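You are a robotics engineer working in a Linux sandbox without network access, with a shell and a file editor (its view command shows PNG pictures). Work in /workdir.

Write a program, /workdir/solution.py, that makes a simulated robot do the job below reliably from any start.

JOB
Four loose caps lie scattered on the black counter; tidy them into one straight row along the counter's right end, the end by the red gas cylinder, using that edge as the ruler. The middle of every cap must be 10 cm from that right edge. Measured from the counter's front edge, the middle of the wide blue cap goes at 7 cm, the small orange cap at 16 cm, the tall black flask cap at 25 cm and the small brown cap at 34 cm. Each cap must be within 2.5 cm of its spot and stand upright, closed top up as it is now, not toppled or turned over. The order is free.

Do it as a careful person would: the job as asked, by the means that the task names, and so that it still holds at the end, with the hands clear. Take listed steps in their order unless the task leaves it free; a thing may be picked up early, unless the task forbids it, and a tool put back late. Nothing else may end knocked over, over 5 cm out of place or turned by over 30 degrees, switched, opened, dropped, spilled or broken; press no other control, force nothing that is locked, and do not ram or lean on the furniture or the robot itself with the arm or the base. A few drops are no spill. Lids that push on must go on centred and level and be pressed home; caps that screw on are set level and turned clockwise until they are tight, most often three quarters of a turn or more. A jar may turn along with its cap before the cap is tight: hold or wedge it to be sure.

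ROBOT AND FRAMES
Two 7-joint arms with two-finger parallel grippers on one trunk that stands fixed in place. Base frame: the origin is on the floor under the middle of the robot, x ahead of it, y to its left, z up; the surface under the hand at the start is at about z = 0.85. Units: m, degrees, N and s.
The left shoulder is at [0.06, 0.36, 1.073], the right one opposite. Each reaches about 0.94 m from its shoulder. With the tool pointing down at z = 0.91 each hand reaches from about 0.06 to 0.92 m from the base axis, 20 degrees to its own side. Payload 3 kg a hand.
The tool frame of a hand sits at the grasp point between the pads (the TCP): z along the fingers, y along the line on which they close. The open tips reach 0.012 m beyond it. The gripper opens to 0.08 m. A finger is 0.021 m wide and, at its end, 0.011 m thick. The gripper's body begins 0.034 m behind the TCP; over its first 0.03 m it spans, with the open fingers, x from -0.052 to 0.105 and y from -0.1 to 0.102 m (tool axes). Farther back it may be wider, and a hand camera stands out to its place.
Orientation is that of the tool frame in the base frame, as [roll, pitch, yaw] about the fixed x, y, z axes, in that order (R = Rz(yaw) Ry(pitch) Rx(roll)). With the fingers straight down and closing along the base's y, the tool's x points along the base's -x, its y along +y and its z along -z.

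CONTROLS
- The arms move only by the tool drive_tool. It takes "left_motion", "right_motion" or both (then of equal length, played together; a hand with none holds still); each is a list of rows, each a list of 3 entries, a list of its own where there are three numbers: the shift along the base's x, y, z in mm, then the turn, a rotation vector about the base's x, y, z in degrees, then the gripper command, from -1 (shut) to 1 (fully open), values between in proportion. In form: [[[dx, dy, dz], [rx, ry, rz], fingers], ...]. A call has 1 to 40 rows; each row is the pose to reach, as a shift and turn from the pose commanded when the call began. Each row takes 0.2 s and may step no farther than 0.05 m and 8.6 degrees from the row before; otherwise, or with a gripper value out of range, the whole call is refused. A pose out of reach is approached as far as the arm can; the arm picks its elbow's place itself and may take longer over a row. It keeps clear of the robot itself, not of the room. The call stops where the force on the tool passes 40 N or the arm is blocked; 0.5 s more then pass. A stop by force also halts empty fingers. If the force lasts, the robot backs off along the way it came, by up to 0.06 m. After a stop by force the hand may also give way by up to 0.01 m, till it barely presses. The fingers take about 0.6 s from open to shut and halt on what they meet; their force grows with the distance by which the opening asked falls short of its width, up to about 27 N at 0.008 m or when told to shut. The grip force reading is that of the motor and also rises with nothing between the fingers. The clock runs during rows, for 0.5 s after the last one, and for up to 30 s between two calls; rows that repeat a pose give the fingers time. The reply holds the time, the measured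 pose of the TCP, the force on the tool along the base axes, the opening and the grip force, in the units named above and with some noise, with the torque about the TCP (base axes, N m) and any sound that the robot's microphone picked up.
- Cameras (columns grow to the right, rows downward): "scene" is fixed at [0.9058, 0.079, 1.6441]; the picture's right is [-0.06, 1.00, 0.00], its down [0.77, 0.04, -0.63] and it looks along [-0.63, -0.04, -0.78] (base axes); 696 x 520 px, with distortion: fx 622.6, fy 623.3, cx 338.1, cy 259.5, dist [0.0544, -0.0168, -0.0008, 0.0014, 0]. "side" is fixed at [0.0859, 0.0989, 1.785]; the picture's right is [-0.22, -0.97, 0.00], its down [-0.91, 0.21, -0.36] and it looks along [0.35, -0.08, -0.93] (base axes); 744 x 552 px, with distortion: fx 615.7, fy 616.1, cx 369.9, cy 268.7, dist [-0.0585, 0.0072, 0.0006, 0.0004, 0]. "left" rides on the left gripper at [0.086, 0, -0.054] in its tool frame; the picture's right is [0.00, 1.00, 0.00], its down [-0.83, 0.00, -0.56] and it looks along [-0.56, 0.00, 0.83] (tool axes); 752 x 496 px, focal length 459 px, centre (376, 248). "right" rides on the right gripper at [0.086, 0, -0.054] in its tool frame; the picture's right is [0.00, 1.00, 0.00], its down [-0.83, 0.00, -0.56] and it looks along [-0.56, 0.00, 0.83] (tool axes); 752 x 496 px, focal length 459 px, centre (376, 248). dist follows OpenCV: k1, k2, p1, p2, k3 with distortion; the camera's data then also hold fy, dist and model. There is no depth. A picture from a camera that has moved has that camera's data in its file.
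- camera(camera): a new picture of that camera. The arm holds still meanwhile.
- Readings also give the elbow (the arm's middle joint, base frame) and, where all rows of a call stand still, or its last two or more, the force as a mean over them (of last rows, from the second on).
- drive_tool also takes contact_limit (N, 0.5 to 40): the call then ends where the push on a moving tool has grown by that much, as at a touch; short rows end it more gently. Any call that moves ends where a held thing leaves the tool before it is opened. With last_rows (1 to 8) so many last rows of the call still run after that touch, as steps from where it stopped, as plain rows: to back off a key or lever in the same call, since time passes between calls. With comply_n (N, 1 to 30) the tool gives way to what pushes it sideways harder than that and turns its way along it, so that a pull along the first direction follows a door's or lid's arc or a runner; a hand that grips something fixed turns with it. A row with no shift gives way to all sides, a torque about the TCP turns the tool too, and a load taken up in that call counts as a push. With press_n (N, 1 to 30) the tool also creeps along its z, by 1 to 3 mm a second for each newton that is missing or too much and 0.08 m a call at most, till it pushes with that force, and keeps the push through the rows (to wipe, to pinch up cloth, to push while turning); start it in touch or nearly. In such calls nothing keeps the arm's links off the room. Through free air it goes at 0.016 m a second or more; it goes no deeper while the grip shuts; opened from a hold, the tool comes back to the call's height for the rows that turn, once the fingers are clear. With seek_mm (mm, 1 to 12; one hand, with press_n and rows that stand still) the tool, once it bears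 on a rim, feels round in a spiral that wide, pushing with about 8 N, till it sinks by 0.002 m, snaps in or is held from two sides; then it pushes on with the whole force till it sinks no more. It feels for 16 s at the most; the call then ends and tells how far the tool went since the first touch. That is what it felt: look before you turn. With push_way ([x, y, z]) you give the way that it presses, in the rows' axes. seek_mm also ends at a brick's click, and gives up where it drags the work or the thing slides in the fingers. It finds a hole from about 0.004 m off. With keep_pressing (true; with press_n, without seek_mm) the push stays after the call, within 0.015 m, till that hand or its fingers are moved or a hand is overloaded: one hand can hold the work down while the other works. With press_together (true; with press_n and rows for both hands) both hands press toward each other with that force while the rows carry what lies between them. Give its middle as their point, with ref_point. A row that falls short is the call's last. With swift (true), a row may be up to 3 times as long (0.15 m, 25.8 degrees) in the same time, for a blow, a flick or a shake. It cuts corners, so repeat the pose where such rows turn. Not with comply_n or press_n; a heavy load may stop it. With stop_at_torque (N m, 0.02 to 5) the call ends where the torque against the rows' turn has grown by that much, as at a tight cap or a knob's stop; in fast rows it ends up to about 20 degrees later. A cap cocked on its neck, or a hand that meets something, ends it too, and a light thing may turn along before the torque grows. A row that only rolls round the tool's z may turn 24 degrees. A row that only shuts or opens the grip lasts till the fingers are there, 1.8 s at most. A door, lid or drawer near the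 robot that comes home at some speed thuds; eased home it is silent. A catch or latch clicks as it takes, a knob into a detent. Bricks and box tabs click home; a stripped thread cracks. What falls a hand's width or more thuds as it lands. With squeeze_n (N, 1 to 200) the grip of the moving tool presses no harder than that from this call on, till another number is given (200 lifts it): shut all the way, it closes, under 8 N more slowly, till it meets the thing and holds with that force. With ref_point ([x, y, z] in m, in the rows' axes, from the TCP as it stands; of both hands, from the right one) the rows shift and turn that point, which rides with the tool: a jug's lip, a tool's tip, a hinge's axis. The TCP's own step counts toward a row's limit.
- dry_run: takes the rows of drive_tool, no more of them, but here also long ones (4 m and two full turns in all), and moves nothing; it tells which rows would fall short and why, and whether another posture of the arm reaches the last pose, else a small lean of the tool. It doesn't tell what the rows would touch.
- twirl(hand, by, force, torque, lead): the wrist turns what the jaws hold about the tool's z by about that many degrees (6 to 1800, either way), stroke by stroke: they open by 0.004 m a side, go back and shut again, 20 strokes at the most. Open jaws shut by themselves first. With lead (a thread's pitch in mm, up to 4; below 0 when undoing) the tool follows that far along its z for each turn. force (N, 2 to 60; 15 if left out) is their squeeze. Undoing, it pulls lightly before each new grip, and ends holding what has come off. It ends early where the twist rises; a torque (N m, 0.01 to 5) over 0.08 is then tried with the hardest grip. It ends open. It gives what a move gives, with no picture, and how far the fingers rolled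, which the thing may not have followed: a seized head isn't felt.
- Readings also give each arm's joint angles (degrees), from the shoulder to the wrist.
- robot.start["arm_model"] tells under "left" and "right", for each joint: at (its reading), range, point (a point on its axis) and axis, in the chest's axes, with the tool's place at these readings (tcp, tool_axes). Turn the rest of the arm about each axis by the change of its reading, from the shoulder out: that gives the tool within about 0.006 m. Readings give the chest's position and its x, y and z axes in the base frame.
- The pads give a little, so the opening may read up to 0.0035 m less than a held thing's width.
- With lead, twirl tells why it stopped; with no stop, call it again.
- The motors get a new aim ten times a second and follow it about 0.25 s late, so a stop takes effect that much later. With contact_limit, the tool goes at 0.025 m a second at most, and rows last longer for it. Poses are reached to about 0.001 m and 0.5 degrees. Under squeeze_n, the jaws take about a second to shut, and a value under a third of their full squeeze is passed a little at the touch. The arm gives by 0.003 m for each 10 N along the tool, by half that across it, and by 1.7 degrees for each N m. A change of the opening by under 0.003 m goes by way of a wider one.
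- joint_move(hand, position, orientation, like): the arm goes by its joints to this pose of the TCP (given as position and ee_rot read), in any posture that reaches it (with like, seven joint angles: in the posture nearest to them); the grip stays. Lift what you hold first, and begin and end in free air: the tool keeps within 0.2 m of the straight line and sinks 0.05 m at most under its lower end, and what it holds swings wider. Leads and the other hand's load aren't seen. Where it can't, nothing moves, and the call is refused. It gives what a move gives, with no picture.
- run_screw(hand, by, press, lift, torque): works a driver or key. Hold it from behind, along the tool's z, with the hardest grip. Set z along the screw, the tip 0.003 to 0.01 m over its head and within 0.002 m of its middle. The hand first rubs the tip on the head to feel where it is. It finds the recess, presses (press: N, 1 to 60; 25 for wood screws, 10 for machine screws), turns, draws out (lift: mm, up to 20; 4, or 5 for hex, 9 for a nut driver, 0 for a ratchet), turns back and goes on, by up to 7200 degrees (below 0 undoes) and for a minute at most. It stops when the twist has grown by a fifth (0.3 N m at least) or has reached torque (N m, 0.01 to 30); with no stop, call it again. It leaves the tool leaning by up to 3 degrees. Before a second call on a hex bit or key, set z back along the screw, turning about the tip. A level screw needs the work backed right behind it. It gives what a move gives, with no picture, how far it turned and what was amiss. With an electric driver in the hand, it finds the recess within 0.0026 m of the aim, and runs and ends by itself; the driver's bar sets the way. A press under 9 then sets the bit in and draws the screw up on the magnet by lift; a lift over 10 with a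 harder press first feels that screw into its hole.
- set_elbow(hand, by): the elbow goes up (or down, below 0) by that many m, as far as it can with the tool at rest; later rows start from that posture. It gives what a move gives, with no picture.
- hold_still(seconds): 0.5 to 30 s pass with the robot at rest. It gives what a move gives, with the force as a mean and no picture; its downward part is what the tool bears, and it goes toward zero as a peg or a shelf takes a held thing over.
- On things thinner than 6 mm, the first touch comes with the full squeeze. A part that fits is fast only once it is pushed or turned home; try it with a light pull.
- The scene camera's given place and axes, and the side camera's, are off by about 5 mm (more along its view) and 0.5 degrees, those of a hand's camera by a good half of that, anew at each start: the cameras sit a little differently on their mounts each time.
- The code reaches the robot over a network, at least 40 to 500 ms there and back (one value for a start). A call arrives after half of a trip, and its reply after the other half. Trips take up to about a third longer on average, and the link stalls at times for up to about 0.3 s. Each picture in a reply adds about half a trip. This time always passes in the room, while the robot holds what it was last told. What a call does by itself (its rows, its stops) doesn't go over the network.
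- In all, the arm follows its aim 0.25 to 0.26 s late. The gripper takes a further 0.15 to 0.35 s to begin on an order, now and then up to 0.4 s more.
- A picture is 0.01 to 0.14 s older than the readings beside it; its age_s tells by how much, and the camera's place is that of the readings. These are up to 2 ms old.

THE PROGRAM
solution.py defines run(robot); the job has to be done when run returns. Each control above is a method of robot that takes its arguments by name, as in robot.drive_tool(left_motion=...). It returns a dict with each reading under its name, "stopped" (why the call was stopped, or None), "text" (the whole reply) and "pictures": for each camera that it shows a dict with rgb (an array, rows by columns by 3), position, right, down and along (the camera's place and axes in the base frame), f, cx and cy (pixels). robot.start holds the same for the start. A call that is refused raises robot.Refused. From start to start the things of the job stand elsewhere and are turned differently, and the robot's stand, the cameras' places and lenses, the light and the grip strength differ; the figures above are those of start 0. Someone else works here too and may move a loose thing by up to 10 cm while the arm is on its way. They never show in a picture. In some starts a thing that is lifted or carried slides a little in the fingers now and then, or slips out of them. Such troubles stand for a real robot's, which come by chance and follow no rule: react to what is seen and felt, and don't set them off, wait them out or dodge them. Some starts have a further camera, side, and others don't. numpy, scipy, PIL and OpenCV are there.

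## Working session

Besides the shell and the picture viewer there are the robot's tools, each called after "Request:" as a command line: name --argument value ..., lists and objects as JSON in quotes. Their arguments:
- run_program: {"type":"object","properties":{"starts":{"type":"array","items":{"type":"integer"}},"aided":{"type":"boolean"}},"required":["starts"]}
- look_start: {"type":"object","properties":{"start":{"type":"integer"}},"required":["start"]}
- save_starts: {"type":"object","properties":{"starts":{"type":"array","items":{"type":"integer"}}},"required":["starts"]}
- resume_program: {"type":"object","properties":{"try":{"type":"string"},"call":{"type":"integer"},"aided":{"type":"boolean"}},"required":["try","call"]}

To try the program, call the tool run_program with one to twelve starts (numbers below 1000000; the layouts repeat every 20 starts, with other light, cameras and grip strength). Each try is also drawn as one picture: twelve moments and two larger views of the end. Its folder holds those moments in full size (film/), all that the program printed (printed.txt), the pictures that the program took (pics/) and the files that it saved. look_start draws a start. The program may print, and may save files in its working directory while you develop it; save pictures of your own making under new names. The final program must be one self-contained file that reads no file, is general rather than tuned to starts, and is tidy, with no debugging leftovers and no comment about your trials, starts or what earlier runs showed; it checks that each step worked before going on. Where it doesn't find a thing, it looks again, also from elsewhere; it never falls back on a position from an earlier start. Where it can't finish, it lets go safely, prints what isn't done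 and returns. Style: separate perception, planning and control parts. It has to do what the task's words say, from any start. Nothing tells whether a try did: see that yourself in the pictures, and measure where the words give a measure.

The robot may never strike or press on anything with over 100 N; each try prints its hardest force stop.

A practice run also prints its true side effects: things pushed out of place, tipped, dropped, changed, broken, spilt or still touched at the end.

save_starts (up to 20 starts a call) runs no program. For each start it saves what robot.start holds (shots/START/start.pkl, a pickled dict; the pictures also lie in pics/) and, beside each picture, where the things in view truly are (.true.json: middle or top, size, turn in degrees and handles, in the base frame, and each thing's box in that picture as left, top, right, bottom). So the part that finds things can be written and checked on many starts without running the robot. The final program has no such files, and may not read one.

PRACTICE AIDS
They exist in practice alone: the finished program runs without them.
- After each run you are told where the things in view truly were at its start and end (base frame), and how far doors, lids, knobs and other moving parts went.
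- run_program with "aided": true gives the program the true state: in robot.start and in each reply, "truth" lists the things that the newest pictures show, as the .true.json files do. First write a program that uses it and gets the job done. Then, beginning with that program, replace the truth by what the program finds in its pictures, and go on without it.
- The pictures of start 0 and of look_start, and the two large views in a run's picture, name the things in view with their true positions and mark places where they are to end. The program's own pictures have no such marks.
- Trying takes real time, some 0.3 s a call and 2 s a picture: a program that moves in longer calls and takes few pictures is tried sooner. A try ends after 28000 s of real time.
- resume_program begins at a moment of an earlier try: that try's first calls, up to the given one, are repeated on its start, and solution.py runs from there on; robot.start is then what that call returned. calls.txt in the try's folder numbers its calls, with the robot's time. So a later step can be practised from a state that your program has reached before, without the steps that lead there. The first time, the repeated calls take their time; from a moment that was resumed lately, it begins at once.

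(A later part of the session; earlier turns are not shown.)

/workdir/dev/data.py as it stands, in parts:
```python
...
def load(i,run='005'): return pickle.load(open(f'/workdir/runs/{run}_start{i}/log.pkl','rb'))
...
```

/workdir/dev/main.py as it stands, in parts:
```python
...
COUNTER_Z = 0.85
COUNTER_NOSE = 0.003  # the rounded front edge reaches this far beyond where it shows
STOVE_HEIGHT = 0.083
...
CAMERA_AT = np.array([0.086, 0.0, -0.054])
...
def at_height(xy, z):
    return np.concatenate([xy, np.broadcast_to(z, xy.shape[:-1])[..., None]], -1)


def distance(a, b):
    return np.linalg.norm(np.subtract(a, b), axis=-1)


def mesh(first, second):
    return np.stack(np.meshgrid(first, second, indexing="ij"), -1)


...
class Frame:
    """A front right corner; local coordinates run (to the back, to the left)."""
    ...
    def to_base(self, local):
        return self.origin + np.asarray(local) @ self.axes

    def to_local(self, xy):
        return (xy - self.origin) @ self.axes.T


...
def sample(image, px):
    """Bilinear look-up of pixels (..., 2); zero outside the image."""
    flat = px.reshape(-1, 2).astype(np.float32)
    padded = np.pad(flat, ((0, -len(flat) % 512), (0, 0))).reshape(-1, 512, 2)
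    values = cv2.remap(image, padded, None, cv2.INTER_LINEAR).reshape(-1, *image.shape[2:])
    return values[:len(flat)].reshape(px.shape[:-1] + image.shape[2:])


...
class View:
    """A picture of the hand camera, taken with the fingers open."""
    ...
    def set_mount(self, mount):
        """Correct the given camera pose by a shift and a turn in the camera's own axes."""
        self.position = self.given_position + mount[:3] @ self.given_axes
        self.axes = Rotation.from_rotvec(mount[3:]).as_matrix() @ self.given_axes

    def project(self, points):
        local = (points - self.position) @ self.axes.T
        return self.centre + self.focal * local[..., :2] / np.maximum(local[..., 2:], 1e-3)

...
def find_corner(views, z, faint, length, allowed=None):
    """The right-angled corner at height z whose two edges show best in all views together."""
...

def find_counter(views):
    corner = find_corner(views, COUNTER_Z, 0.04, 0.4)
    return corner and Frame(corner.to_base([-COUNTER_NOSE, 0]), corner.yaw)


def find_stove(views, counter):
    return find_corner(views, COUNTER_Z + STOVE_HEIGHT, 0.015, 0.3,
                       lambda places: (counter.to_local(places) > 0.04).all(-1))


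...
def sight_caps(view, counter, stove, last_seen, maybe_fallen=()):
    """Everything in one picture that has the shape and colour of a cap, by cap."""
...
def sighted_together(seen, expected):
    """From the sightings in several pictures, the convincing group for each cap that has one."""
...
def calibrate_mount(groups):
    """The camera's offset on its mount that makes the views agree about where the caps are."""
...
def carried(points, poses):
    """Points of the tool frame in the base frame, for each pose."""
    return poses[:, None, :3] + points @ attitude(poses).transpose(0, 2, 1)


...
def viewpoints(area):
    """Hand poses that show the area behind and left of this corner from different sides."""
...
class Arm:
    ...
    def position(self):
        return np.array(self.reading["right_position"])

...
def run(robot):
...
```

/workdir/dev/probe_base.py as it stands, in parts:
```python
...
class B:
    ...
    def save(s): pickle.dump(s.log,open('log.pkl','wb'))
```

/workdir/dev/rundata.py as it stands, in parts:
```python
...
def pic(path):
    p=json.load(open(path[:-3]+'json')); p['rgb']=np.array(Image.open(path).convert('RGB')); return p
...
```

```bash
cd /workdir && sed -n 860,1270p solution.py
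```

```text
    away = distance(places, scene.stances[cap].xy)
    return spread_out(places, np.where(room > 0.02, np.minimum(room, 0.08) - 0.1 * away, -np.inf), count)


def spread_out(places, merit, count):
    chosen = []
    while len(chosen) < count and np.isfinite(merit).any():
        chosen.append(places[np.argmax(merit)])
        merit = np.where(distance(places, chosen[-1]) < 0.08, -np.inf, merit)
    return chosen


def best_move(scene, cap):
    """The best move that takes an upright cap home or a fallen one a quarter turn on, if any."""
    places = [scene.goal(cap)] if scene.stances[cap].lean == UPRIGHT else tipping_places(scene, cap)
    moves = [move for place in places for move in moves_to(scene, cap, place)]
    return min(moves, key=lambda move: move.cost, default=None)


def ranked_orders(scene):
    """(cost of finishing the row, move to begin with) for each cap that can be moved, best first."""
    stuck_cost = 30  # for each cap that no straight sequence of moves gets home

    @functools.cache
    def ranking(done):
        state = functools.reduce(lambda state, cap: state.with_cap_at(cap, scene.goal(cap)), done, scene)
        moves = filter(None, (best_move(state, cap) for cap in state.to_move()))
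        options = [(move.cost + ranking(done | {move.cap})[0][0], move) for move in moves]
        return sorted(options, key=lambda option: option[0]) or [(stuck_cost * len(state.to_move()), None)]

    return ranking(frozenset())


def next_steps(scene):
    """Steps (cap, place) to take now, best first. A cap goes aside only if that clearly helps."""
    options = list(ranked_orders(scene))
    direct_cost = options[0][0]
    if direct_cost > 5 + sum(4 + scene.stances[cap].lean / 10 for cap in scene.to_move()):
        standing = [cap for cap in CAPS if cap not in scene.lost and scene.stances[cap].lean == UPRIGHT]
        asides = [move for cap in standing for place in spare_places(scene, cap)
                  for move in moves_to(scene, cap, place)[:1]]
        for move in asides:
            cost = 4 + move.cost + ranked_orders(scene.with_cap_at(move.cap, move.place))[0][0]
            if cost < direct_cost:
                options.append((cost, move))
    return [(move.cap, move.place) for _, move in sorted(options, key=lambda option: option[0]) if move]


def inspection_yaw(stance, looks_before):
    """An easy yaw for the wrist, another for each new look, at which a lying cap shows one end."""
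    easy = bearing(stance.xy) + np.mean(WRIST_TURN) + (-25, 45, -60)[looks_before % 3]
    return easy + (stance.heading - easy + 90) % 180 - 90 if stance.lean == LYING else easy


def viewpoints(area):
    """Hand poses that show the area behind and left of this corner from different sides."""
    stands = ((0.13, 0.25, 0.37, 0, 15), (0.22, 0.17, 0.35, 90, 10), (0.27, 0.22, 0.35, 180, 10),
              (0.07, 0.05, 0.37, 0, 18), (0.08, 0.42, 0.32, 30, 12), (0.26, 0.12, 0.30, 0, 22),
              (0.12, 0.40, 0.30, 100, 10), (0.10, 0.10, 0.28, -60, 15))
    return [within_reach(pose(area.to_base([back, left]), COUNTER_Z + up, area.yaw + yaw, tilt))
            for back, left, up, yaw, tilt in stands]


# ======================================================================================
# Control
# ======================================================================================

class Arm:
    """The right arm. It keeps the commanded pose, since rows are given relative to that."""

    def __init__(self, robot):
        self.robot = robot
        self.reading = robot.start
        self.opening = MAX_OPENING
        self.pose = self.measured_pose

    @property
    def position(self):
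        return np.array(self.reading["right_position"])

    @property
    def measured_pose(self):
        tool = Rotation.from_euler("xyz", self.reading["right_ee_rot"], degrees=True).as_matrix()
        yaw, tilt, roll = Rotation.from_matrix(tool * [-1, 1, -1]).as_euler("ZYX", degrees=True)
        middle = bearing(self.position) + np.mean(WRIST_TURN)
        return pose(self.position, self.position[2], middle + (yaw - middle + 180) % 360 - 180, tilt, roll)

    @property
    def width(self):
        return self.reading["right_grip_width"]

    @property
    def holds_something(self):
        return self.width > self.opening + SQUEEZE / 4

    def park_left_arm(self):
        shift = (LEFT_HAND_REST - self.reading["left_position"]) * 1000
        shares = self._eased(np.linalg.norm(shift) / 45)
        rows = [[(share * shift).tolist(), [0, 0, 0], 1] for share in shares]
        self.reading = self.robot.drive_tool(left_motion=rows)
        if distance(self.reading["left_position"], LEFT_HAND_REST) > 0.08:
            raise Failure("the left arm didn't get out of the way")

    def raise_elbow(self):
        self.reading = self.robot.set_elbow(hand="right", by=0.3)

    def regain_posture(self):
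        """Rise into free air and unwind the joints, by going back to the pose of the start."""
        start = self.robot.start
        self.move_to_height(FREE_AIR_Z + 0.05)
        if self.pose[2] > FREE_AIR_Z:
            with contextlib.suppress(self.robot.Refused):
                self.reading = self.robot.joint_move(
                    hand="right", position=[*start["right_position"][:2], FREE_AIR_Z + 0.05],
                    orientation=start["right_ee_rot"], like=start["right_joint angles"])
                self.pose = self.measured_pose

    def can_follow(self, poses):
        path = interpolate([self.pose, *poses], 0.3, 60)[1:]
        return "fall short" not in self.robot.dry_run(right_motion=self._rows(path))["text"]

    def move(self, target, speed=0.2):
        """Go straight to the pose, starting and ending softly. False if stopped or short of it."""
        steps = max(distance(target[:3], self.pose[:3]) / (0.2 * speed), distance(target[3:], self.pose[3:]) / 7.5)
        path = self.pose + self._eased(steps)[:, None] * (target - self.pose)
        path = np.vstack([path, target])
        return all(map(self._drive, np.array_split(path, np.ceil(len(path) / 22))))

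    def move_to_height(self, z):
        return self.move(at_z(self.pose, z), 0.1)

    def travel_to(self, target):
        """Go to the pose with open fingers, by way of a height that clears everything."""
        if self.pose[2] < TRAVEL_Z - 0.002 and not self.move_to_height(TRAVEL_Z):
            return False
        self.opening = MAX_OPENING
        above = at_z(target, max(target[2], TRAVEL_Z))
        return self.move(above) and (target[2] >= TRAVEL_Z or self.move(target, 0.12))

    def lower_to(self, z, force, slow_for):
        """Sink to z, slowest at the end, unless something is touched. Gives the height left to go."""
        for _ in range(2):  # a touch on the way counts only if it is felt twice
            top, slow_from = self.pose[2], min(self.pose[2], z + slow_for)
            if top < z + 0.0025:
                break
            heights = np.r_[np.linspace(top, slow_from, int((top - slow_from) / 0.005) + 2)[1:],
                            np.linspace(slow_from, z, int((slow_from - z) / 0.0015) + 2)[1:]]
            for part in np.array_split(heights, np.ceil(len(heights) / 40)):
                if not self._drive([at_z(self.pose, height) for height in part], contact_limit=force):
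                    break
        return self.pose[2] - z

    def settle_at(self, target):
        """Take out what is left of the sideways error after a move."""
        self.wait()
        error = target[:2] - self.position[:2]
        if 0.0008 < np.linalg.norm(error) < 0.006:
            self._drive([np.r_[self.pose[:2] + error, self.pose[2:]]] * 2)

    def set_opening(self, opening):
        self.opening = opening
        self._drive([self.pose])

    def grip(self):
        """Shut on a thing, then ask for little less than its width, so that the fingers
        don't snap shut and flick it over if it slips. Gives the width."""
        self.set_opening(0)
        self.set_opening(max(self.width - SQUEEZE, 0))
        return self.width

    def wait(self, seconds=0.5):
        self.reading = self.robot.hold_still(seconds=seconds)

    def picture(self):
        self.wait()
        return self.robot.camera(camera="right")["pictures"]["right"]

    @staticmethod
    def _eased(steps):
        count = int(steps * 1.35) + 2
        share = np.arange(1, count + 1) / count
        return share - 0.35 * np.sin(2 * np.pi * share) / (2 * np.pi)

    def _rows(self, path):
        fingers = 2 * self.opening / MAX_OPENING - 1
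        path = np.asarray(path)
        turns = Rotation.from_matrix(attitude(path) @ attitude(self.pose).T).as_rotvec(degrees=True)
        beyond_half_turn = turns[:, 2] * (path[:, 3] - self.pose[3]) < -90 ** 2
        turns[beyond_half_turn] *= 1 - 360 / np.linalg.norm(turns[beyond_half_turn], axis=1, keepdims=True)
        shifts = (path[:, :3] - self.pose[:3]) * 1000
        return [[shift.tolist(), turn.tolist(), fingers] for shift, turn in zip(shifts, turns)]

    def _drive(self, path, **options):
        """Play the poses as rows. False if the hand was stopped or fell short."""
        self.reading = self.robot.drive_tool(right_motion=self._rows(path), **options)
        arrived = (not self.reading["stopped"] and distance(self.position, path[-1][:3]) < 0.01
                   and np.abs(attitude(self.measured_pose) - attitude(path[-1])).max() < np.radians(5))
        self.pose = np.array(path[-1]) if arrived else self.measured_pose
        return arrived


class Job:
    MAX_ROUNDS = 30

    def __init__(self, robot):
        self.arm = Arm(robot)
        self.mount = np.zeros(6)
        self.scene = None
        self.holding = None    # the cap in the fingers, and the hand's height at which it stands
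        self.doubtful = set()  # the caps that were handled, moved or missed, and may have fallen over
        self.vain_looks = Counter()
        self.failures = Counter()

    def do(self):
        self.arm.park_left_arm()
        self.survey()
        idle_rounds = 0
        for _ in range(self.MAX_ROUNDS):
            if all(map(self.scene.in_place, CAPS)) and not self.doubtful:
                return
            move = self.approach()
            if move:
                self.attempt(move)
            idle_rounds = 0 if move else idle_rounds + 1
            if idle_rounds > 3:
                raise Failure("no cap that is left can be found and gripped")
            self.locate_caps()
        raise Failure("too many attempts")

    def note_mishap(self, cap, what):
        print(f"the {cap.name} cap {what}")
        self.failures[cap] += 1
        self.doubtful.add(cap)

    # --- looking ---

    def look_from(self, target):
        """A view from the pose, or from as near to it as the arm gets."""
        if not self.arm.travel_to(target):
            self.arm.regain_posture()
            self.arm.travel_to(target)
        return View(self.arm.picture(), self.mount)

    def survey(self):
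        """Find the counter, calibrate the camera on the caps, then map what is in the way."""
        in_front = Frame(np.array([0.3, -0.2]), 0.0)
        views, counter, stove = [], None, None
        for target in viewpoints(in_front):
            views.append(self.look_from(target))
            if len(views) >= 5:
                counter = find_counter(views)
                stove = counter and find_stove(views, counter)
                if stove:
                    break
        else:
            raise Failure("the counter's corner or the stove wasn't found")
        groups = sighted_together([sight_caps(view, counter, stove, {}) for view in views], {})
        self.mount = calibrate_mount(groups)
        for view in views:
            view.set_mount(self.mount)
        counter = find_counter(views) or counter
        stove = find_stove(views, counter) or stove
        surveyed = merged_stances(groups)
        self.scene = Scene(counter, stove, shoulder_obstacles() + stove_obstacles(stove), surveyed)
        self.locate_caps()
        hose = find_hose(views, counter, stove, [*surveyed.values(), *self.scene.stances.values()])
        self.scene.fixtures += hose_obstacles(hose)

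    def locate_caps(self):
        """Look from one side after another till all caps are seen; inspect any that may have fallen."""
        scene, seen = self.scene, []
        for target in viewpoints(scene.counter):
            view = self.look_from(target)
            seen.append(sight_caps(view, scene.counter, scene.stove, scene.stances, self.doubtful))
            found = merged_stances(sighted_together(seen, scene.stances))
            self.doubtful |= {cap for cap in CAPS if not scene.stands_as_known(cap, found.get(cap))}
            if len(found) == len(CAPS):
                break
        scene.stances, scene.lost = {**scene.stances, **found}, frozenset(CAPS) - set(found)
        self.arm.raise_elbow()
        for cap in CAPS:
            if cap in self.doubtful and cap in found:
                if self.look_closely(cap, inspection_yaw(scene.stances[cap], self.vain_looks[cap])) is None:
                    self.vain_looks[cap] += 1

    def look_closely(self, cap, yaw):
        """Measure the cap from just above it. Gives the caps that aren't as expected; None if it is gone."""
        scene = self.scene
        view = self.look_from(within_reach(pose(scene.stances[cap].xy, COUNTER_Z + cap.height + HOVER, yaw)))
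        seen = sight_caps(view, scene.counter, scene.stove, scene.stances, self.doubtful & {cap})
        found = merged_stances(sighted_together([seen], scene.stances))
        if cap not in found:
            return None
        if found[cap].lean == UPRIGHT:
            self.doubtful.discard(cap)
        changed = {other: stance for other, stance in found.items()
                   if other in scene.stances and (other is cap or other not in self.doubtful)
                   and not (stance.lean == scene.stances[other].lean and stance.is_like(scene.stances[other], 0.008))}
        scene.stances = {**scene.stances, **changed, cap: found[cap]}
        self.doubtful |= set(changed) - {cap}
        return list(changed)

    # --- moving a cap ---

    def choose_move(self):
        """The best move within reach; after a failed try, another grip and then another cap."""
        steps = sorted(next_steps(self.scene), key=lambda step: self.failures[step[0]] // 3)
        for cap, place in steps:
            moves = moves_to(self.scene, cap, place, count=6)
            first = self.failures[cap] % sum(move.cost < moves[0].cost + 3 for move in moves)
            for move in moves[first:] + moves[:first]:
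                if self.arm.can_follow([at_z(move.poses[0], TRAVEL_Z), *move.poses]):
                    return move
        return None

    def approach(self):
        """Choose a move and bring the hand over its cap, choosing anew if things turn out to have moved."""
        for _ in range(4):
            move = self.choose_move()
            if not move:
                return None
            planned = self.scene.stances[move.cap]
            changed = self.look_closely(move.cap, move.poses[0, 3])
            if changed is None:
                self.note_mishap(move.cap, "is no longer where it was")
                return None
            if not changed:
                move.poses[0, :2] += self.scene.stances[move.cap].xy - planned.xy
                return move
        return None

    def attempt(self, move):
        """Try the move once, ending with the hand empty and clear."""
        problem = self.carry(move) if self.take(move.cap, move.poses[0]) else "wasn't gripped"
        self.let_go()
        self.doubtful.add(move.cap)
        if problem:
            self.note_mishap(move.cap, problem)

    def take(self, cap, grip):
        arm = self.arm
        arm.opening = opening_for(cap)
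        if not arm.move(at_z(grip, arm.pose[2]), 0.1):
            return False
        arm.settle_at(grip)
        if arm.lower_to(grip[2], force=6, slow_for=0.005) > 0.004:
            return False
        self.holding = cap, grip[2]
        return -0.01 < arm.grip() - 2 * cap.radius < 0.003

    def carry(self, move):
        """Carry the gripped cap along and stand it on the counter. Gives what went wrong, if anything."""
        arm, raised = self.arm, at_z(move.poses, move.poses[:, 2] + move.lift)
        if not self.follow(raised):
            return "slipped or was stopped on the way"
        self.holding = move.cap, move.poses[-1, 2]
        too_early = self.set_down() > 0.012 and not move.tips
        if too_early and arm.holds_something:
            self.holding = move.cap, move.poses[0, 2]
            self.follow(raised[::-1])
            return "touched down too early and was taken back"
        self.scene = self.scene.with_cap_at(move.cap, move.place)
        self.release()
        return "slipped on the way down" if too_early else None

    def follow(self, poses):
        width = self.arm.width
        return all(self.arm.move(target, 0.08) and self.arm.width > width - 0.003 for target in poses)

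    def set_down(self):
        """Lower the held cap till it touches. Gives how much higher than expected that was."""
        return self.arm.lower_to(self.holding[1] - 0.0005, force=4, slow_for=0.012)

    def release(self):
        self.arm.set_opening(opening_for(self.holding[0]))
        self.holding = None

    def let_go(self):
        """Set down gently whatever is held, open, and rise straight up."""
        if self.holding:
            if self.arm.holds_something:
                self.set_down()
            self.release()
        if self.arm.pose[2] < TRAVEL_Z:
            self.arm.move_to_height(TRAVEL_Z)

    def report(self):
        left = [cap for cap in CAPS
                if not self.scene or cap in self.doubtful or not self.scene.in_place(cap, ALLOWED_ERROR)]
        for cap in left:
            print(f"not done: the {cap.name} cap isn't known to stand at its place")
        if not left:
            print("done: all four caps stand in the row")


def run(robot):
    job = Job(robot)
    try:
        job.do()
    except Exception as problem:
        print(f"stopped by {type(problem).__name__}: {problem}")
    job.let_go()
    job.report()
```

```bash
cd /workdir && cat dev/rundata.py; ls runs/016_start9168/pics | tail -12; cat runs/016_start9168/printed.txt; tail -12 runs/016_start9168/calls.txt | cut -c1-200; ls runs/016_start9168
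```

```text
"""pictures of aided runs with the truth, small caps named by continuity"""
import sys,glob,json,ast,re; sys.path.insert(0,'dev')
import numpy as np
from PIL import Image
def pic(path):
    p=json.load(open(path[:-3]+'json')); p['rgb']=np.array(Image.open(path).convert('RGB')); return p
def entries(pattern):
    for run in sorted(glob.glob('/workdir/runs/'+pattern)):
        try: L=open(run+'/trace.txt').read().split('\n')
        except FileNotFoundError: continue
        calls=[l for l in open(run+'/calls.txt') if 'camera' in l]
        files=sorted(glob.glob(run+'/pics/*_right.png'))[1:]
        T=[ast.literal_eval(l[8:]) for l in L if l.startswith('  truth')]
        m=re.search(r'Frame\(origin=array\(\[([^\]]*)\]\), yaw=(?:np.float64\()?([-\d.]+)',''.join(l for l in L if l.startswith('# survey')))
        if not m: continue
        O=np.array([float(x) for x in m.group(1).split(',')])
        yield run,O,files,T
if __name__=='__main__':
    for run,O,files,T in entries('01[23]_*'): print(run,O,len(files),len(T))
096_right.json
096_right.png
113_right.json
113_right.png
119_right.json
119_right.png
127_right.json
127_right.png
145_right.json
145_right.png
150_right.json
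150_right.png
done: all four caps stand in the row
112 316.5 s drive_tool
113 319.6 s drive_tool
114 323.8 s drive_tool
115 327.7 s drive_tool
116 328.9 s hold_still
117 329.1 s camera
118 338.2 s set_elbow
119 341.5 s drive_tool
120 343.5 s drive_tool
121 344.6 s hold_still
122 344.9 s camera
123 351.7 s drive_tool
calls.txt
film
film.png
pics
printed.txt
solution.py
```

```bash
cd /workdir && cat > dev/ends2.py <<'EOF'
import sys,glob,json; from PIL import Image,ImageDraw
import numpy as np
R=sorted(glob.glob(f'/workdir/runs/{sys.argv[1]}_start*'),key=lambda r:int(r.split('start')[-1]))
W=Image.new('RGB',(500*4,330*((len(R)+3)//4)))
for i,r in enumerate(R):
    fs=sorted(glob.glob(r+'/pics/*_right.png'))
    f=[f for f in fs if json.load(open(f[:-3]+'json'))['position'][2]>1.15][-1]
    im=Image.open(f).convert('RGB'); a=np.array(im)/255.; a=(a/np.percentile(a,97)).clip(0,1)**0.7
    t=Image.fromarray((a*255).astype('uint8')).resize((500,330),Image.LANCZOS)
    ImageDraw.Draw(t).text((4,4),r.split('/')[-1],fill=(255,255,0)); W.paste(t,(500*(i%4),330*(i//4)))
W.save('/tmp/m.png')
EOF
python dev/ends2.py 016
```

```text
(no output)
```

View /tmp/m.png

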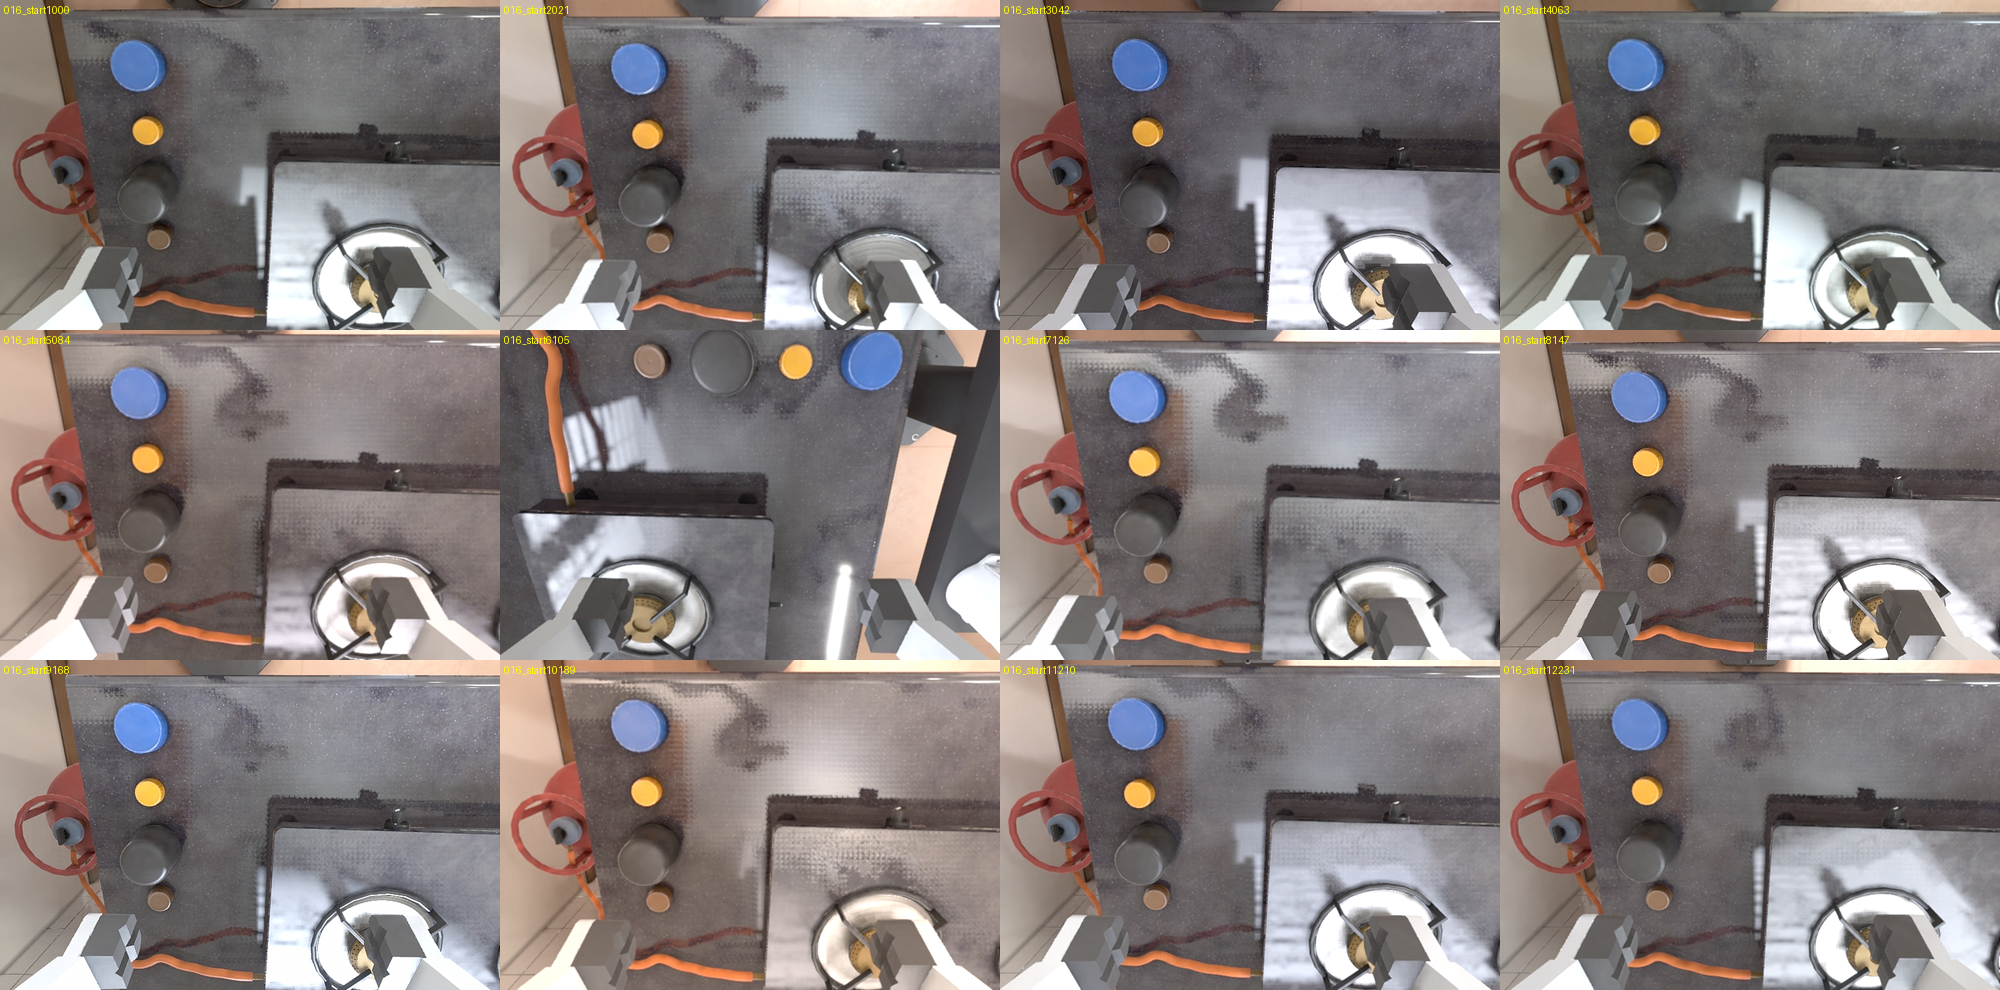

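```bash
cd /workdir && cat > dev/tedge.py <<'EOF'
import sys,glob,json,pickle; sys.path.insert(0,'dev')
import numpy as np
import main as M
from rundata import pic
from multiprocessing import Pool
def trueO(start):
    s=start%20
    for f in glob.glob(f'/workdir/shots/{s}/pics/*.true.json')+glob.glob(f'/workdir/shots/{s}/*.true.json'):
        T=json.load(open(f)); T=T if isinstance(T,list) else T.get('things',T)
        for t in T:
            if 'right counter end' in json.dumps(t): return t
def views(run):
    fs=sorted(glob.glob(run+'/pics/*_right.png'))[1:6]
    return [M.View(pic(f),np.zeros(6)) for f in fs]
if __name__=='__main__':
    for s in range(20): print(s,trueO(s))
EOF
python dev/tedge.py; ls runs | wc -l; nproc
```

```text
0 {'name': 'right counter end', 'top': [0.45, -0.02, 0.85], 'size': [0.22, 0.32], 'yaw': -90.0}
1 {'name': 'right counter end', 'top': [0.5, -0.02, 0.85], 'size': [0.22, 0.32], 'yaw': -90.0}
2 {'name': 'right counter end', 'top': [0.5, -0.07, 0.85], 'size': [0.22, 0.32], 'yaw': -90.0}
3 {'name': 'right counter end', 'top': [0.5, -0.07, 0.85], 'size': [0.22, 0.32], 'yaw': -90.0}
4 {'name': 'right counter end', 'top': [0.55, -0.12, 0.85], 'size': [0.22, 0.32], 'yaw': -90.0}
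5 {'name': 'right counter end', 'top': [0.55, -0.07, 0.85], 'size': [0.22, 0.32], 'yaw': -90.0}
6 {'name': 'right counter end', 'top': [0.5, -0.07, 0.85], 'size': [0.22, 0.32], 'yaw': -90.0}
7 {'name': 'right counter end', 'top': [0.5, -0.02, 0.85], 'size': [0.22, 0.32], 'yaw': -90.0}
8 {'name': 'right counter end', 'top': [0.5, -0.02, 0.85], 'size': [0.22, 0.32], 'yaw': -90.0}
9 {'name': 'right counter end', 'top': [0.5, -0.12, 0.85], 'size': [0.22, 0.32], 'yaw': -90.0}
10 {'name': 'right counter end', 'top': [0.55, -0.12, 0.85], 'size': [0.22, 0.32], 'yaw': -90.0}
11 {'name': 'right counter end', 'top': [0.55, -0.12, 0.85], 'size': [0.22, 0.32], 'yaw': -90.0}
12 {'name': 'right counter end', 'top': [0.45, -0.07, 0.85], 'size': [0.22, 0.32], 'yaw': -90.0}
13 {'name': 'right counter end', 'top': [0.5, -0.07, 0.85], 'size': [0.22, 0.32], 'yaw': -90.0}
14 {'name': 'right counter end', 'top': [0.5, -0.02, 0.85], 'size': [0.22, 0.32], 'yaw': -90.0}
15 {'name': 'right counter end', 'top': [0.45, -0.02, 0.85], 'size': [0.22, 0.32], 'yaw': -90.0}
16 {'name': 'right counter end', 'top': [0.45, -0.07, 0.85], 'size': [0.22, 0.32], 'yaw': -90.0}
17 {'name': 'right counter end', 'top': [0.45, -0.12, 0.85], 'size': [0.22, 0.32], 'yaw': -90.0}
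18 {'name': 'right counter end', 'top': [0.55, -0.07, 0.85], 'size': [0.22, 0.32], 'yaw': -90.0}
19 {'name': 'right counter end', 'top': [0.45, -0.02, 0.85], 'size': [0.22, 0.32], 'yaw': -90.0}
96
2
```

```bash
cd /workdir && cat > dev/tedge.py <<'EOF'
import sys,glob,json,pickle,os; sys.path.insert(0,'dev')
import numpy as np
import main as M
from rundata import pic
from multiprocessing import Pool
def trueO(start):
    s=start%20
    for f in glob.glob(f'/workdir/shots/{s}/pics/*.true.json')+glob.glob(f'/workdir/shots/{s}/*.true.json'):
        T=json.load(open(f)); T=T if isinstance(T,list) else T.get('things',T)
        for t in T:
            if t.get('name')=='right counter end': return np.array(t['top'][:2])-[0.2,0.13]
def views(run,mount=np.zeros(6)):
    fs=sorted(glob.glob(run+'/pics/*_right.png'))[1:6]
    return [M.View(pic(f),mount) for f in fs]
def one(run):
    try:
        V=views(run); O=trueO(int(run.split('start')[-1]))
        c=M.find_counter(V); s=M.find_stove(V,c)
        g=M.sighted_together([M.sight_caps(v,c,s,{}) for v in V],{})
        m=M.calibrate_mount(g)
        for v in V: v.set_mount(m)
        c2=M.find_counter(V)
        print(run[-16:],O.round(2),((c.origin-O)*1e3).round(1),c.yaw,((c2.origin-O)*1e3).round(1),c2.yaw,flush=True)
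        return run,m
    except Exception as e:
        print(run,'ERR',e); return run,None
if __name__=='__main__':
    R=sorted(glob.glob('/workdir/runs/01[2-6]_start*'))
    with Pool(2) as p: res=p.map(one,R,1)
    pickle.dump(dict(res),open('dev/mounts.pkl','wb'))
EOF
OMP_NUM_THREADS=1 timeout 570 python dev/tedge.py
```

```text
uns/012_start110 [ 0.35 -0.25] [-1.  0.] 0.0 [-1.  0.] 0.0
runs/012_start13 [ 0.3 -0.2] [-3.  2.] 0.0 [-1.  0.] 0.0
uns/012_start152 [ 0.25 -0.2 ] [ 9.6 -0.5] 0.5 [3. 0.] 0.0
uns/012_start131 [ 0.35 -0.25] [ 2.1 -1.7] 0.5 [ 0.5 -0.9] 0.25
runs/012_start26 [ 0.3 -0.2] [ 7.6 -0.1] 0.5 [-1.  0.] 0.0
runs/012_start47 [ 0.3  -0.15] [3. 0.] 0.0 [-1.  0.] 0.0
runs/012_start68 [ 0.3  -0.15] [-1.  0.] 0.0 [-1.  0.] 0.0
runs/012_start89 [ 0.3  -0.25] [-1.  0.] 0.0 [-1.  0.] 0.0
/runs/013_start0 [ 0.25 -0.15] [216.  284.5] -1.75 [216.  284.5] -1.75
/runs/013_start1 [ 0.3  -0.15] [1. 2.] 0.0 [1. 0.] 0.0
/workdir/runs/013_start2 ERR 'NoneType' object has no attribute 'to_local'
/runs/013_start4 [ 0.35 -0.25] [212.9 281.5] -1.75 [212.9 281.5] -1.75
/runs/013_start3 [ 0.3 -0.2] [1. 2.] 0.0 [1. 2.] 0.0
/workdir/runs/013_start6 ERR 'NoneType' object has no attribute 'to_local'
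/runs/013_start8 [ 0.3  -0.15] [219.8 286.6] -1.25 [219.8 286.6] -1.25
/workdir/runs/013_start5 ERR 'NoneType' object has no attribute 'to_local'
/workdir/runs/013_start7 ERR 'NoneType' object has no attribute 'to_local'
/runs/013_start9 [ 0.3  -0.25] [215.3 284.9] -1.5 [215.3 284.9] -1.5
/runs/014_start0 [ 0.25 -0.15] [3. 0.] 0.0 [1. 0.] 0.0
/runs/014_start1 [ 0.3  -0.15] [1. 0.] 0.0 [-1.  0.] 0.0
runs/014_start10 [ 0.35 -0.25] [1. 6.] 0.0 [-1.  2.] 0.0
runs/014_start11 [ 0.35 -0.25] [1.5 0.9] -0.25 [1. 2.] 0.0
runs/014_start12 [ 0.25 -0.2 ] [1. 2.] 0.0 [1. 0.] 0.0
runs/014_start13 [ 0.3 -0.2] [-2.4 -0.2] 0.5 [-3. -2.] 0.0
runs/014_start14 [ 0.3  -0.15] [5. 4.] 0.0 [-1.  2.] 0.0
runs/014_start15 [ 0.25 -0.15] [3. 2.] 0.0 [1. 0.] 0.0
/runs/014_start2 [ 0.3 -0.2] [ 5.  -5.2] 0.75 [1. 0.] 0.0
/runs/014_start3 [ 0.3 -0.2] [1. 0.] 0.0 [1. 0.] 0.0
runs/015_start11 [ 0.35 -0.25] [213.  283.5] -1.75 [213.  283.5] -1.75
/workdir/runs/015_start10 ERR 'NoneType' object has no attribute 'to_local'
/workdir/runs/015_start12 ERR 'NoneType' object has no attribute 'to_local'
runs/015_start13 [ 0.3 -0.2] [214.8 286.6] -1.0 [214.8 286.6] -1.0
/workdir/runs/015_start14 ERR 'NoneType' object has no attribute 'to_local'
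runs/015_start16 [ 0.25 -0.2 ] [212.5 284.6] -1.75 [212.5 284.6] -1.75
runs/015_start17 [ 0.25 -0.25] [213.1 286.6] -1.75 [213.1 286.6] -1.75
/workdir/runs/015_start5 ERR 'NoneType' object has no attribute 'to_local'
/runs/015_start9 [ 0.3  -0.25] [215.3 284.9] -1.5 [215.3 284.9] -1.5
/workdir/runs/015_start6 ERR 'NoneType' object has no attribute 'to_local'
ns/016_start1000 [ 0.25 -0.15] [11.  2.] 0.0 [3. 0.] 0.0
s/016_start10189 [ 0.3  -0.25] [-1.  0.] 0.0 [-1.  0.] 0.0
s/016_start11210 [ 0.35 -0.25] [5. 0.] 0.0 [5. 0.] 0.0
s/016_start12231 [ 0.35 -0.25] [-1.  2.] 0.0 [-1.  2.] 0.0
ns/016_start2021 [ 0.3  -0.15] [3. 2.] 0.0 [-1.  0.] 0.0
ns/016_start3042 [ 0.3 -0.2] [-3.  2.] 0.0 [-1.  0.] 0.0
ns/016_start4063 [ 0.3 -0.2] [1. 0.] 0.0 [-1.  0.] 0.0
ns/016_start5084 [ 0.35 -0.25] [5. 2.] 0.0 [7. 2.] 0.0
ns/016_start6105 [ 0.35 -0.2 ] [7. 2.] 0.0 [-1.  0.] 0.0
ns/016_start7126 [ 0.3 -0.2] [ 1. -2.] 0.0 [1. 0.] 0.0
ns/016_start8147 [ 0.3  -0.15] [1. 0.] 0.0 [1. 0.] 0.0
ns/016_start9168 [ 0.3  -0.15] [3. 2.] 0.0 [-1.  0.] 0.0
```

```bash
cd /workdir && cat > dev/tedge2.py <<'EOF'
import sys,pickle; sys.path.insert(0,'dev')
from tedge import *
import cv2
from PIL import Image,ImageDraw
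mounts=pickle.load(open('dev/mounts.pkl','rb'))
rows=[]
for name in sys.argv[1:]:
    run='/workdir/runs/'+name; O=trueO(int(run.split('start')[-1])); V=views(run,mounts[run])
    print(name,(mounts[run][:3]*1e3).round(1),np.degrees(mounts[run][3:]).round(2))
    G=M.mesh(np.arange(-0.025,0.025,0.0004),np.arange(-0.03,0.45,0.0012))+O
    ims=[]
    for v in V:
        a=M.sample(v.rgb,v.project(M.at_height(G,0.85))); a=(a/255)**0.6*255
        a[62,::8]=(255,0,0); a[62,1::8]=(255,0,0)
        ims.append(np.pad(a,((2,2),(2,2),(0,0))))
    rows.append(np.hstack(ims))
Image.fromarray(np.vstack(rows).astype('uint8')).save('/tmp/m.png')
EOF
python dev/tedge2.py 016_start5084 016_start11210 016_start12231 016_start6105 016_start1000 016_start2021 016_start7126 014_start13
```

```text
016_start5084 [ 0.   3.5 -0.8] [0.04 0.07 0.17]
016_start11210 [0.8 1.2 2.2] [-0.01 -0.19  0.06]
016_start12231 [-1.   0.6 -0.4] [-0.17 -0.13  0.07]
016_start6105 [ 0.8  2.  -3.3] [-0.13  0.04  0.18]
016_start1000 [-1.6  3.  -2.4] [ 0.01 -0.01 -0.09]
016_start2021 [-1.5 -2.6 -4.4] [-0.01 -0.25 -0.01]
016_start7126 [ 2.7 -2.   4.7] [-0.29  0.19  0.36]
014_start13 [-1.3 -0.3  0. ] [0.   0.24 0.02]
```

View /tmp/m.png

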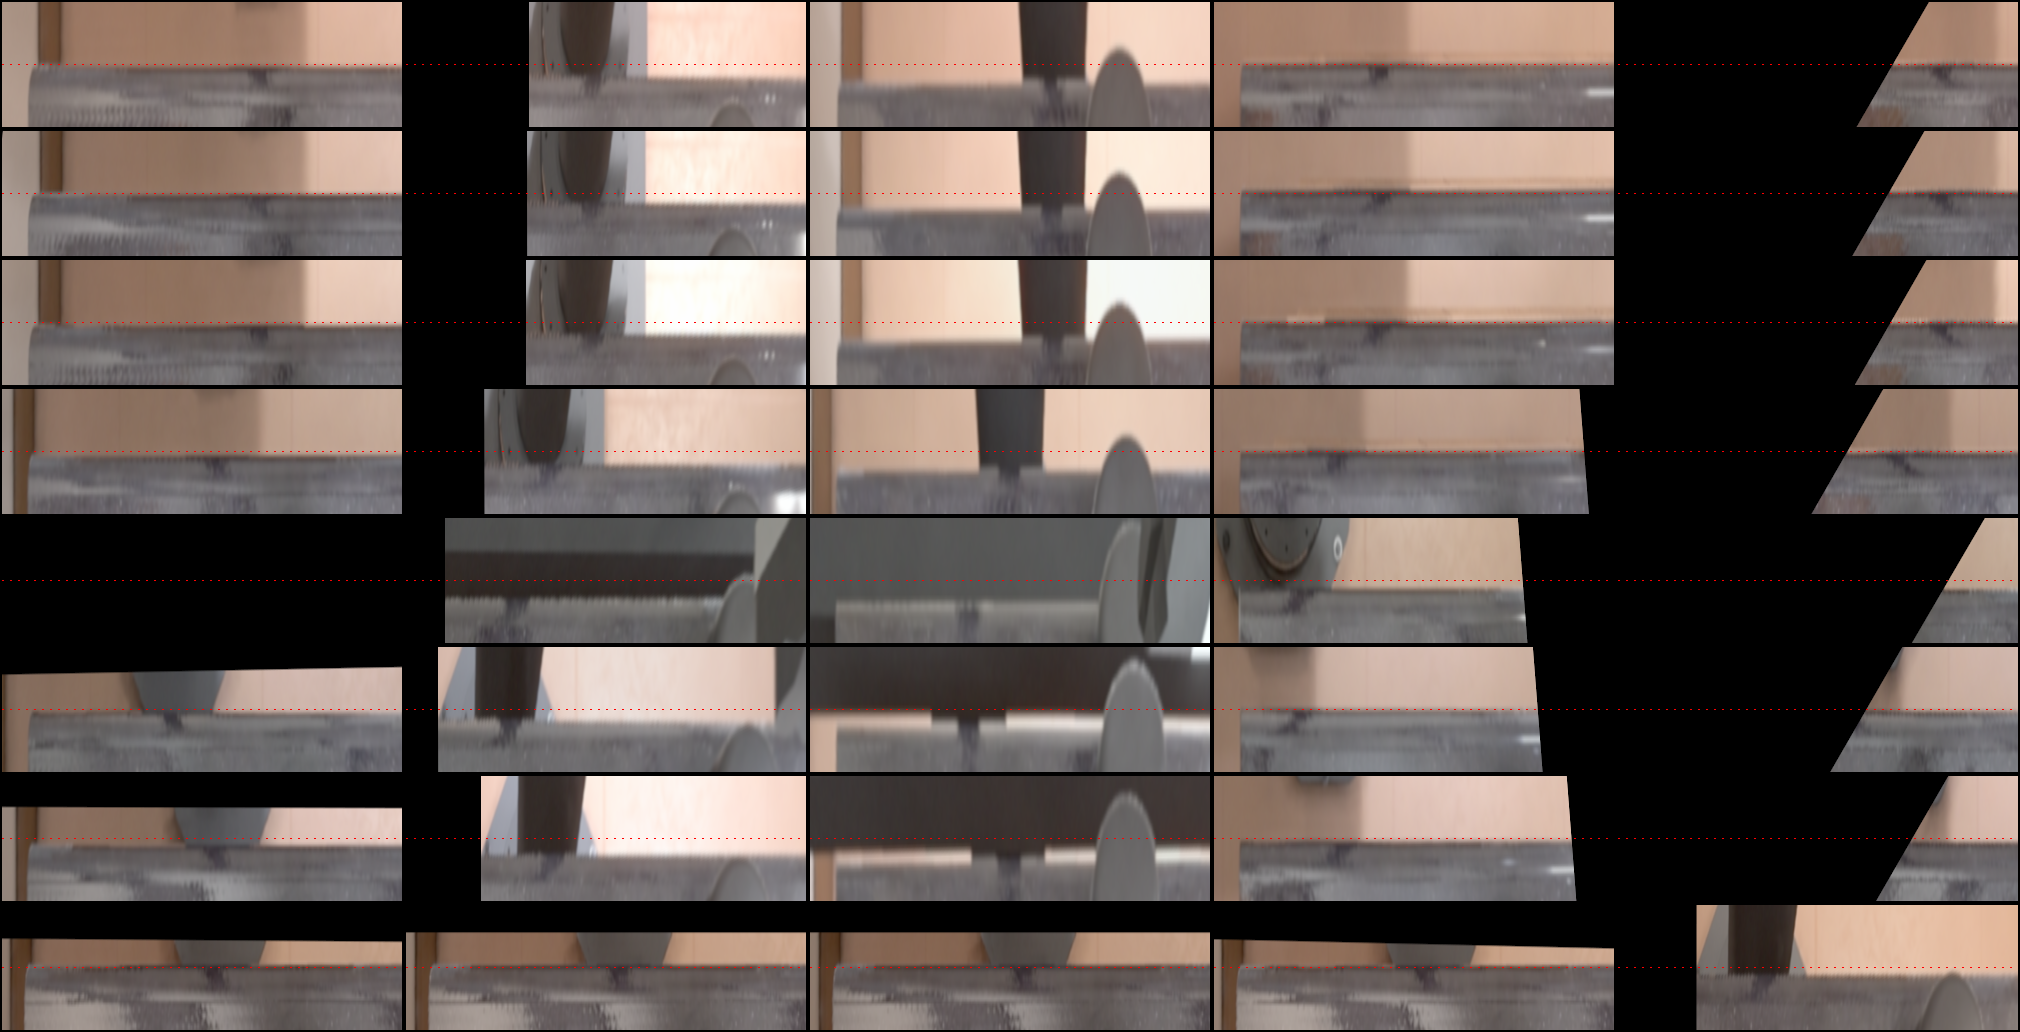

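```bash
cd /workdir && cp dev/main.py dev/main_v3.py && python - <<'EOF'
p='/workdir/dev/main.py'; s=open(p).read()
old='''def find_counter(views):
    corner = find_corner(views, COUNTER_Z, 0.04, 0.4)
    return corner and Frame(corner.to_base([-COUNTER_NOSE, 0]), corner.yaw)
'''
new='''def find_counter(views, allowed=None):
    corner = find_corner(views, COUNTER_Z, 0.04, 0.4, allowed)
    return corner and Frame(corner.to_base([-COUNTER_NOSE, 0]), corner.yaw)


def refine_counter(views, counter):
    """The corner in the foremost views alone, as the rounded edge seems set back from behind."""
    foremost = sorted(views, key=lambda view: counter.to_local(view.position[:2])[0])[:3]
    return find_counter(foremost, lambda places: distance(places, counter.origin) < 0.025) or counter
'''
assert old in s; s=s.replace(old,new)
old='        counter = find_counter(views) or counter\n'
assert old in s; s=s.replace(old,'        counter = refine_counter(views, counter)\n')
s=s.replace('COUNTER_NOSE = 0.003','COUNTER_NOSE = 0.002')
open(p,'w').write(s)

p='/workdir/dev/tedge.py'; s=open(p).read()
s=s.replace('''    fs=sorted(glob.glob(run+'/pics/*_right.png'))[1:6]
''','''    fs=sorted(glob.glob(run+'/pics/*_right.png'))[1:]
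    want=np.array([M.carried(M.CAMERA_AT[None],p[None])[0,0] for p in M.viewpoints(M.Frame(np.array([0.3,-0.2]),0.0))[:5]])
    pos=np.array([json.load(open(f[:-3]+'json'))['position'] for f in fs])
    k=[i for i in range(len(fs)-4) if np.abs(pos[i:i+5]-want).max()<0.03][0]
    fs=fs[k:k+5]
''')
s=s.replace("c2=M.find_counter(V)","c2=M.refine_counter(V,c)")
s=s.replace("01[2-6]_start*","01[0-6]_start*")
open(p,'w').write(s)
EOF
OMP_NUM_THREADS=1 timeout 575 python dev/tedge.py
```

```text
/workdir/runs/011_start10 ERR list index out of range
/workdir/runs/011_start2 ERR list index out of range
/workdir/runs/011_start4 ERR list index out of range
/workdir/runs/011_start6 ERR list index out of range
/workdir/runs/011_start8 ERR list index out of range
uns/012_start110 [ 0.35 -0.25] [0. 0.] 0.0 [-2.  0.] 0.0
/workdir/runs/010_start0 ERR list index out of range
/workdir/runs/011_start3 ERR list index out of range
/workdir/runs/011_start5 ERR list index out of range
/workdir/runs/011_start7 ERR list index out of range
runs/012_start13 [ 0.3 -0.2] [-2.  2.] 0.0 [-2.  0.] 0.0
uns/012_start131 [ 0.35 -0.25] [ 3.1 -1.7] 0.5 [-2.  0.] 0.0
uns/012_start152 [ 0.25 -0.2 ] [10.6 -0.5] 0.5 [0. 0.] 0.0
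runs/012_start26 [ 0.3 -0.2] [ 8.6 -0.1] 0.5 [0. 0.] 0.0
runs/012_start47 [ 0.3  -0.15] [4. 0.] 0.0 [-2.  0.] 0.0
runs/012_start68 [ 0.3  -0.15] [0. 0.] 0.0 [-2.  0.] 0.0
runs/012_start89 [ 0.3  -0.25] [0. 0.] 0.0 [-0.5  0.9] 0.25
/runs/013_start0 [ 0.25 -0.15] [4. 0.] 0.0 [0. 0.] 0.0
/runs/013_start1 [ 0.3  -0.15] [2. 0.] 0.0 [-2.  0.] 0.0
/runs/013_start2 [ 0.3 -0.2] [ 8. -2.] 0.0 [0. 2.] 0.0
/runs/013_start3 [ 0.3 -0.2] [2. 0.] 0.0 [0. 0.] 0.0
/runs/013_start4 [ 0.35 -0.25] [8. 0.] 0.0 [-2.  0.] 0.0
/runs/013_start5 [ 0.35 -0.2 ] [6. 0.] 0.0 [-2.  0.] 0.0
/runs/013_start6 [ 0.3 -0.2] [-2.  0.] 0.0 [-2.  0.] 0.0
/runs/013_start7 [ 0.3  -0.15] [0. 4.] 0.0 [2. 0.] 0.0
/runs/013_start8 [ 0.3  -0.15] [ 2. -2.] 0.0 [-2.  0.] 0.0
/runs/013_start9 [ 0.3  -0.25] [ 0. -2.] 0.0 [0. 2.] 0.0
/runs/014_start0 [ 0.25 -0.15] [4. 0.] 0.0 [0. 0.] 0.0
/runs/014_start1 [ 0.3  -0.15] [2. 0.] 0.0 [0. 0.] 0.0
runs/014_start10 [ 0.35 -0.25] [0. 4.] 0.0 [-2.  2.] 0.0
runs/014_start11 [ 0.35 -0.25] [6. 0.] 0.0 [-2.  2.] 0.0
runs/014_start12 [ 0.25 -0.2 ] [2. 2.] 0.0 [0. 2.] 0.0
runs/014_start13 [ 0.3 -0.2] [-2.  2.] 0.0 [-2.  0.] 0.0
runs/014_start14 [ 0.3  -0.15] [6. 2.] 0.0 [-2.  2.] 0.0
runs/014_start15 [ 0.25 -0.15] [4. 2.] 0.0 [0. 0.] 0.0
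/runs/014_start2 [ 0.3 -0.2] [ 8. -2.] 0.0 [0. 0.] 0.0
/runs/014_start3 [ 0.3 -0.2] [2. 0.] 0.0 [0. 0.] 0.0
runs/015_start10 [ 0.35 -0.25] [0. 4.] 0.0 [-4.  2.] 0.0
runs/015_start11 [ 0.35 -0.25] [6. 0.] 0.0 [-2.  2.] 0.0
runs/015_start12 [ 0.25 -0.2 ] [2. 2.] 0.0 [0. 2.] 0.0
runs/015_start13 [ 0.3 -0.2] [-2.  2.] 0.0 [-2.  0.] 0.0
runs/015_start14 [ 0.3  -0.15] [6. 2.] 0.0 [0. 2.] 0.0
runs/015_start16 [ 0.25 -0.2 ] [ 2. -2.] 0.0 [-2.  0.] 0.0
runs/015_start17 [ 0.25 -0.25] [0. 0.] 0.0 [0. 0.] 0.0
/runs/015_start5 [ 0.35 -0.2 ] [6. 0.] 0.0 [-2.  0.] 0.0
/runs/015_start6 [ 0.3 -0.2] [-2.  0.] 0.0 [-2.  0.] 0.0
/runs/015_start9 [ 0.3  -0.25] [ 0. -2.] 0.0 [0. 2.] 0.0
ns/016_start1000 [ 0.25 -0.15] [12.  2.] 0.0 [0. 0.] 0.0
s/016_start10189 [ 0.3  -0.25] [0. 0.] 0.0 [-0.9 -2.2] 0.5
s/016_start11210 [ 0.35 -0.25] [6. 0.] 0.0 [-2.  2.] 0.0
s/016_start12231 [ 0.35 -0.25] [0. 2.] 0.0 [-2.  2.] 0.0
ns/016_start2021 [ 0.3  -0.15] [4. 2.] 0.0 [-2.  2.] 0.0
ns/016_start3042 [ 0.3 -0.2] [-2.  2.] 0.0 [-2.  0.] 0.0
ns/016_start4063 [ 0.3 -0.2] [2. 0.] 0.0 [0. 0.] 0.0
ns/016_start5084 [ 0.35 -0.25] [6. 2.] 0.0 [-2.  2.] 0.0
ns/016_start6105 [ 0.35 -0.2 ] [8. 2.] 0.0 [-2.  2.] 0.0
ns/016_start7126 [ 0.3 -0.2] [ 2. -2.] 0.0 [0. 0.] 0.0
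ns/016_start8147 [ 0.3  -0.15] [2. 0.] 0.0 [0. 0.] 0.0
ns/016_start9168 [ 0.3  -0.15] [4. 2.] 0.0 [0. 0.] 0.0
```

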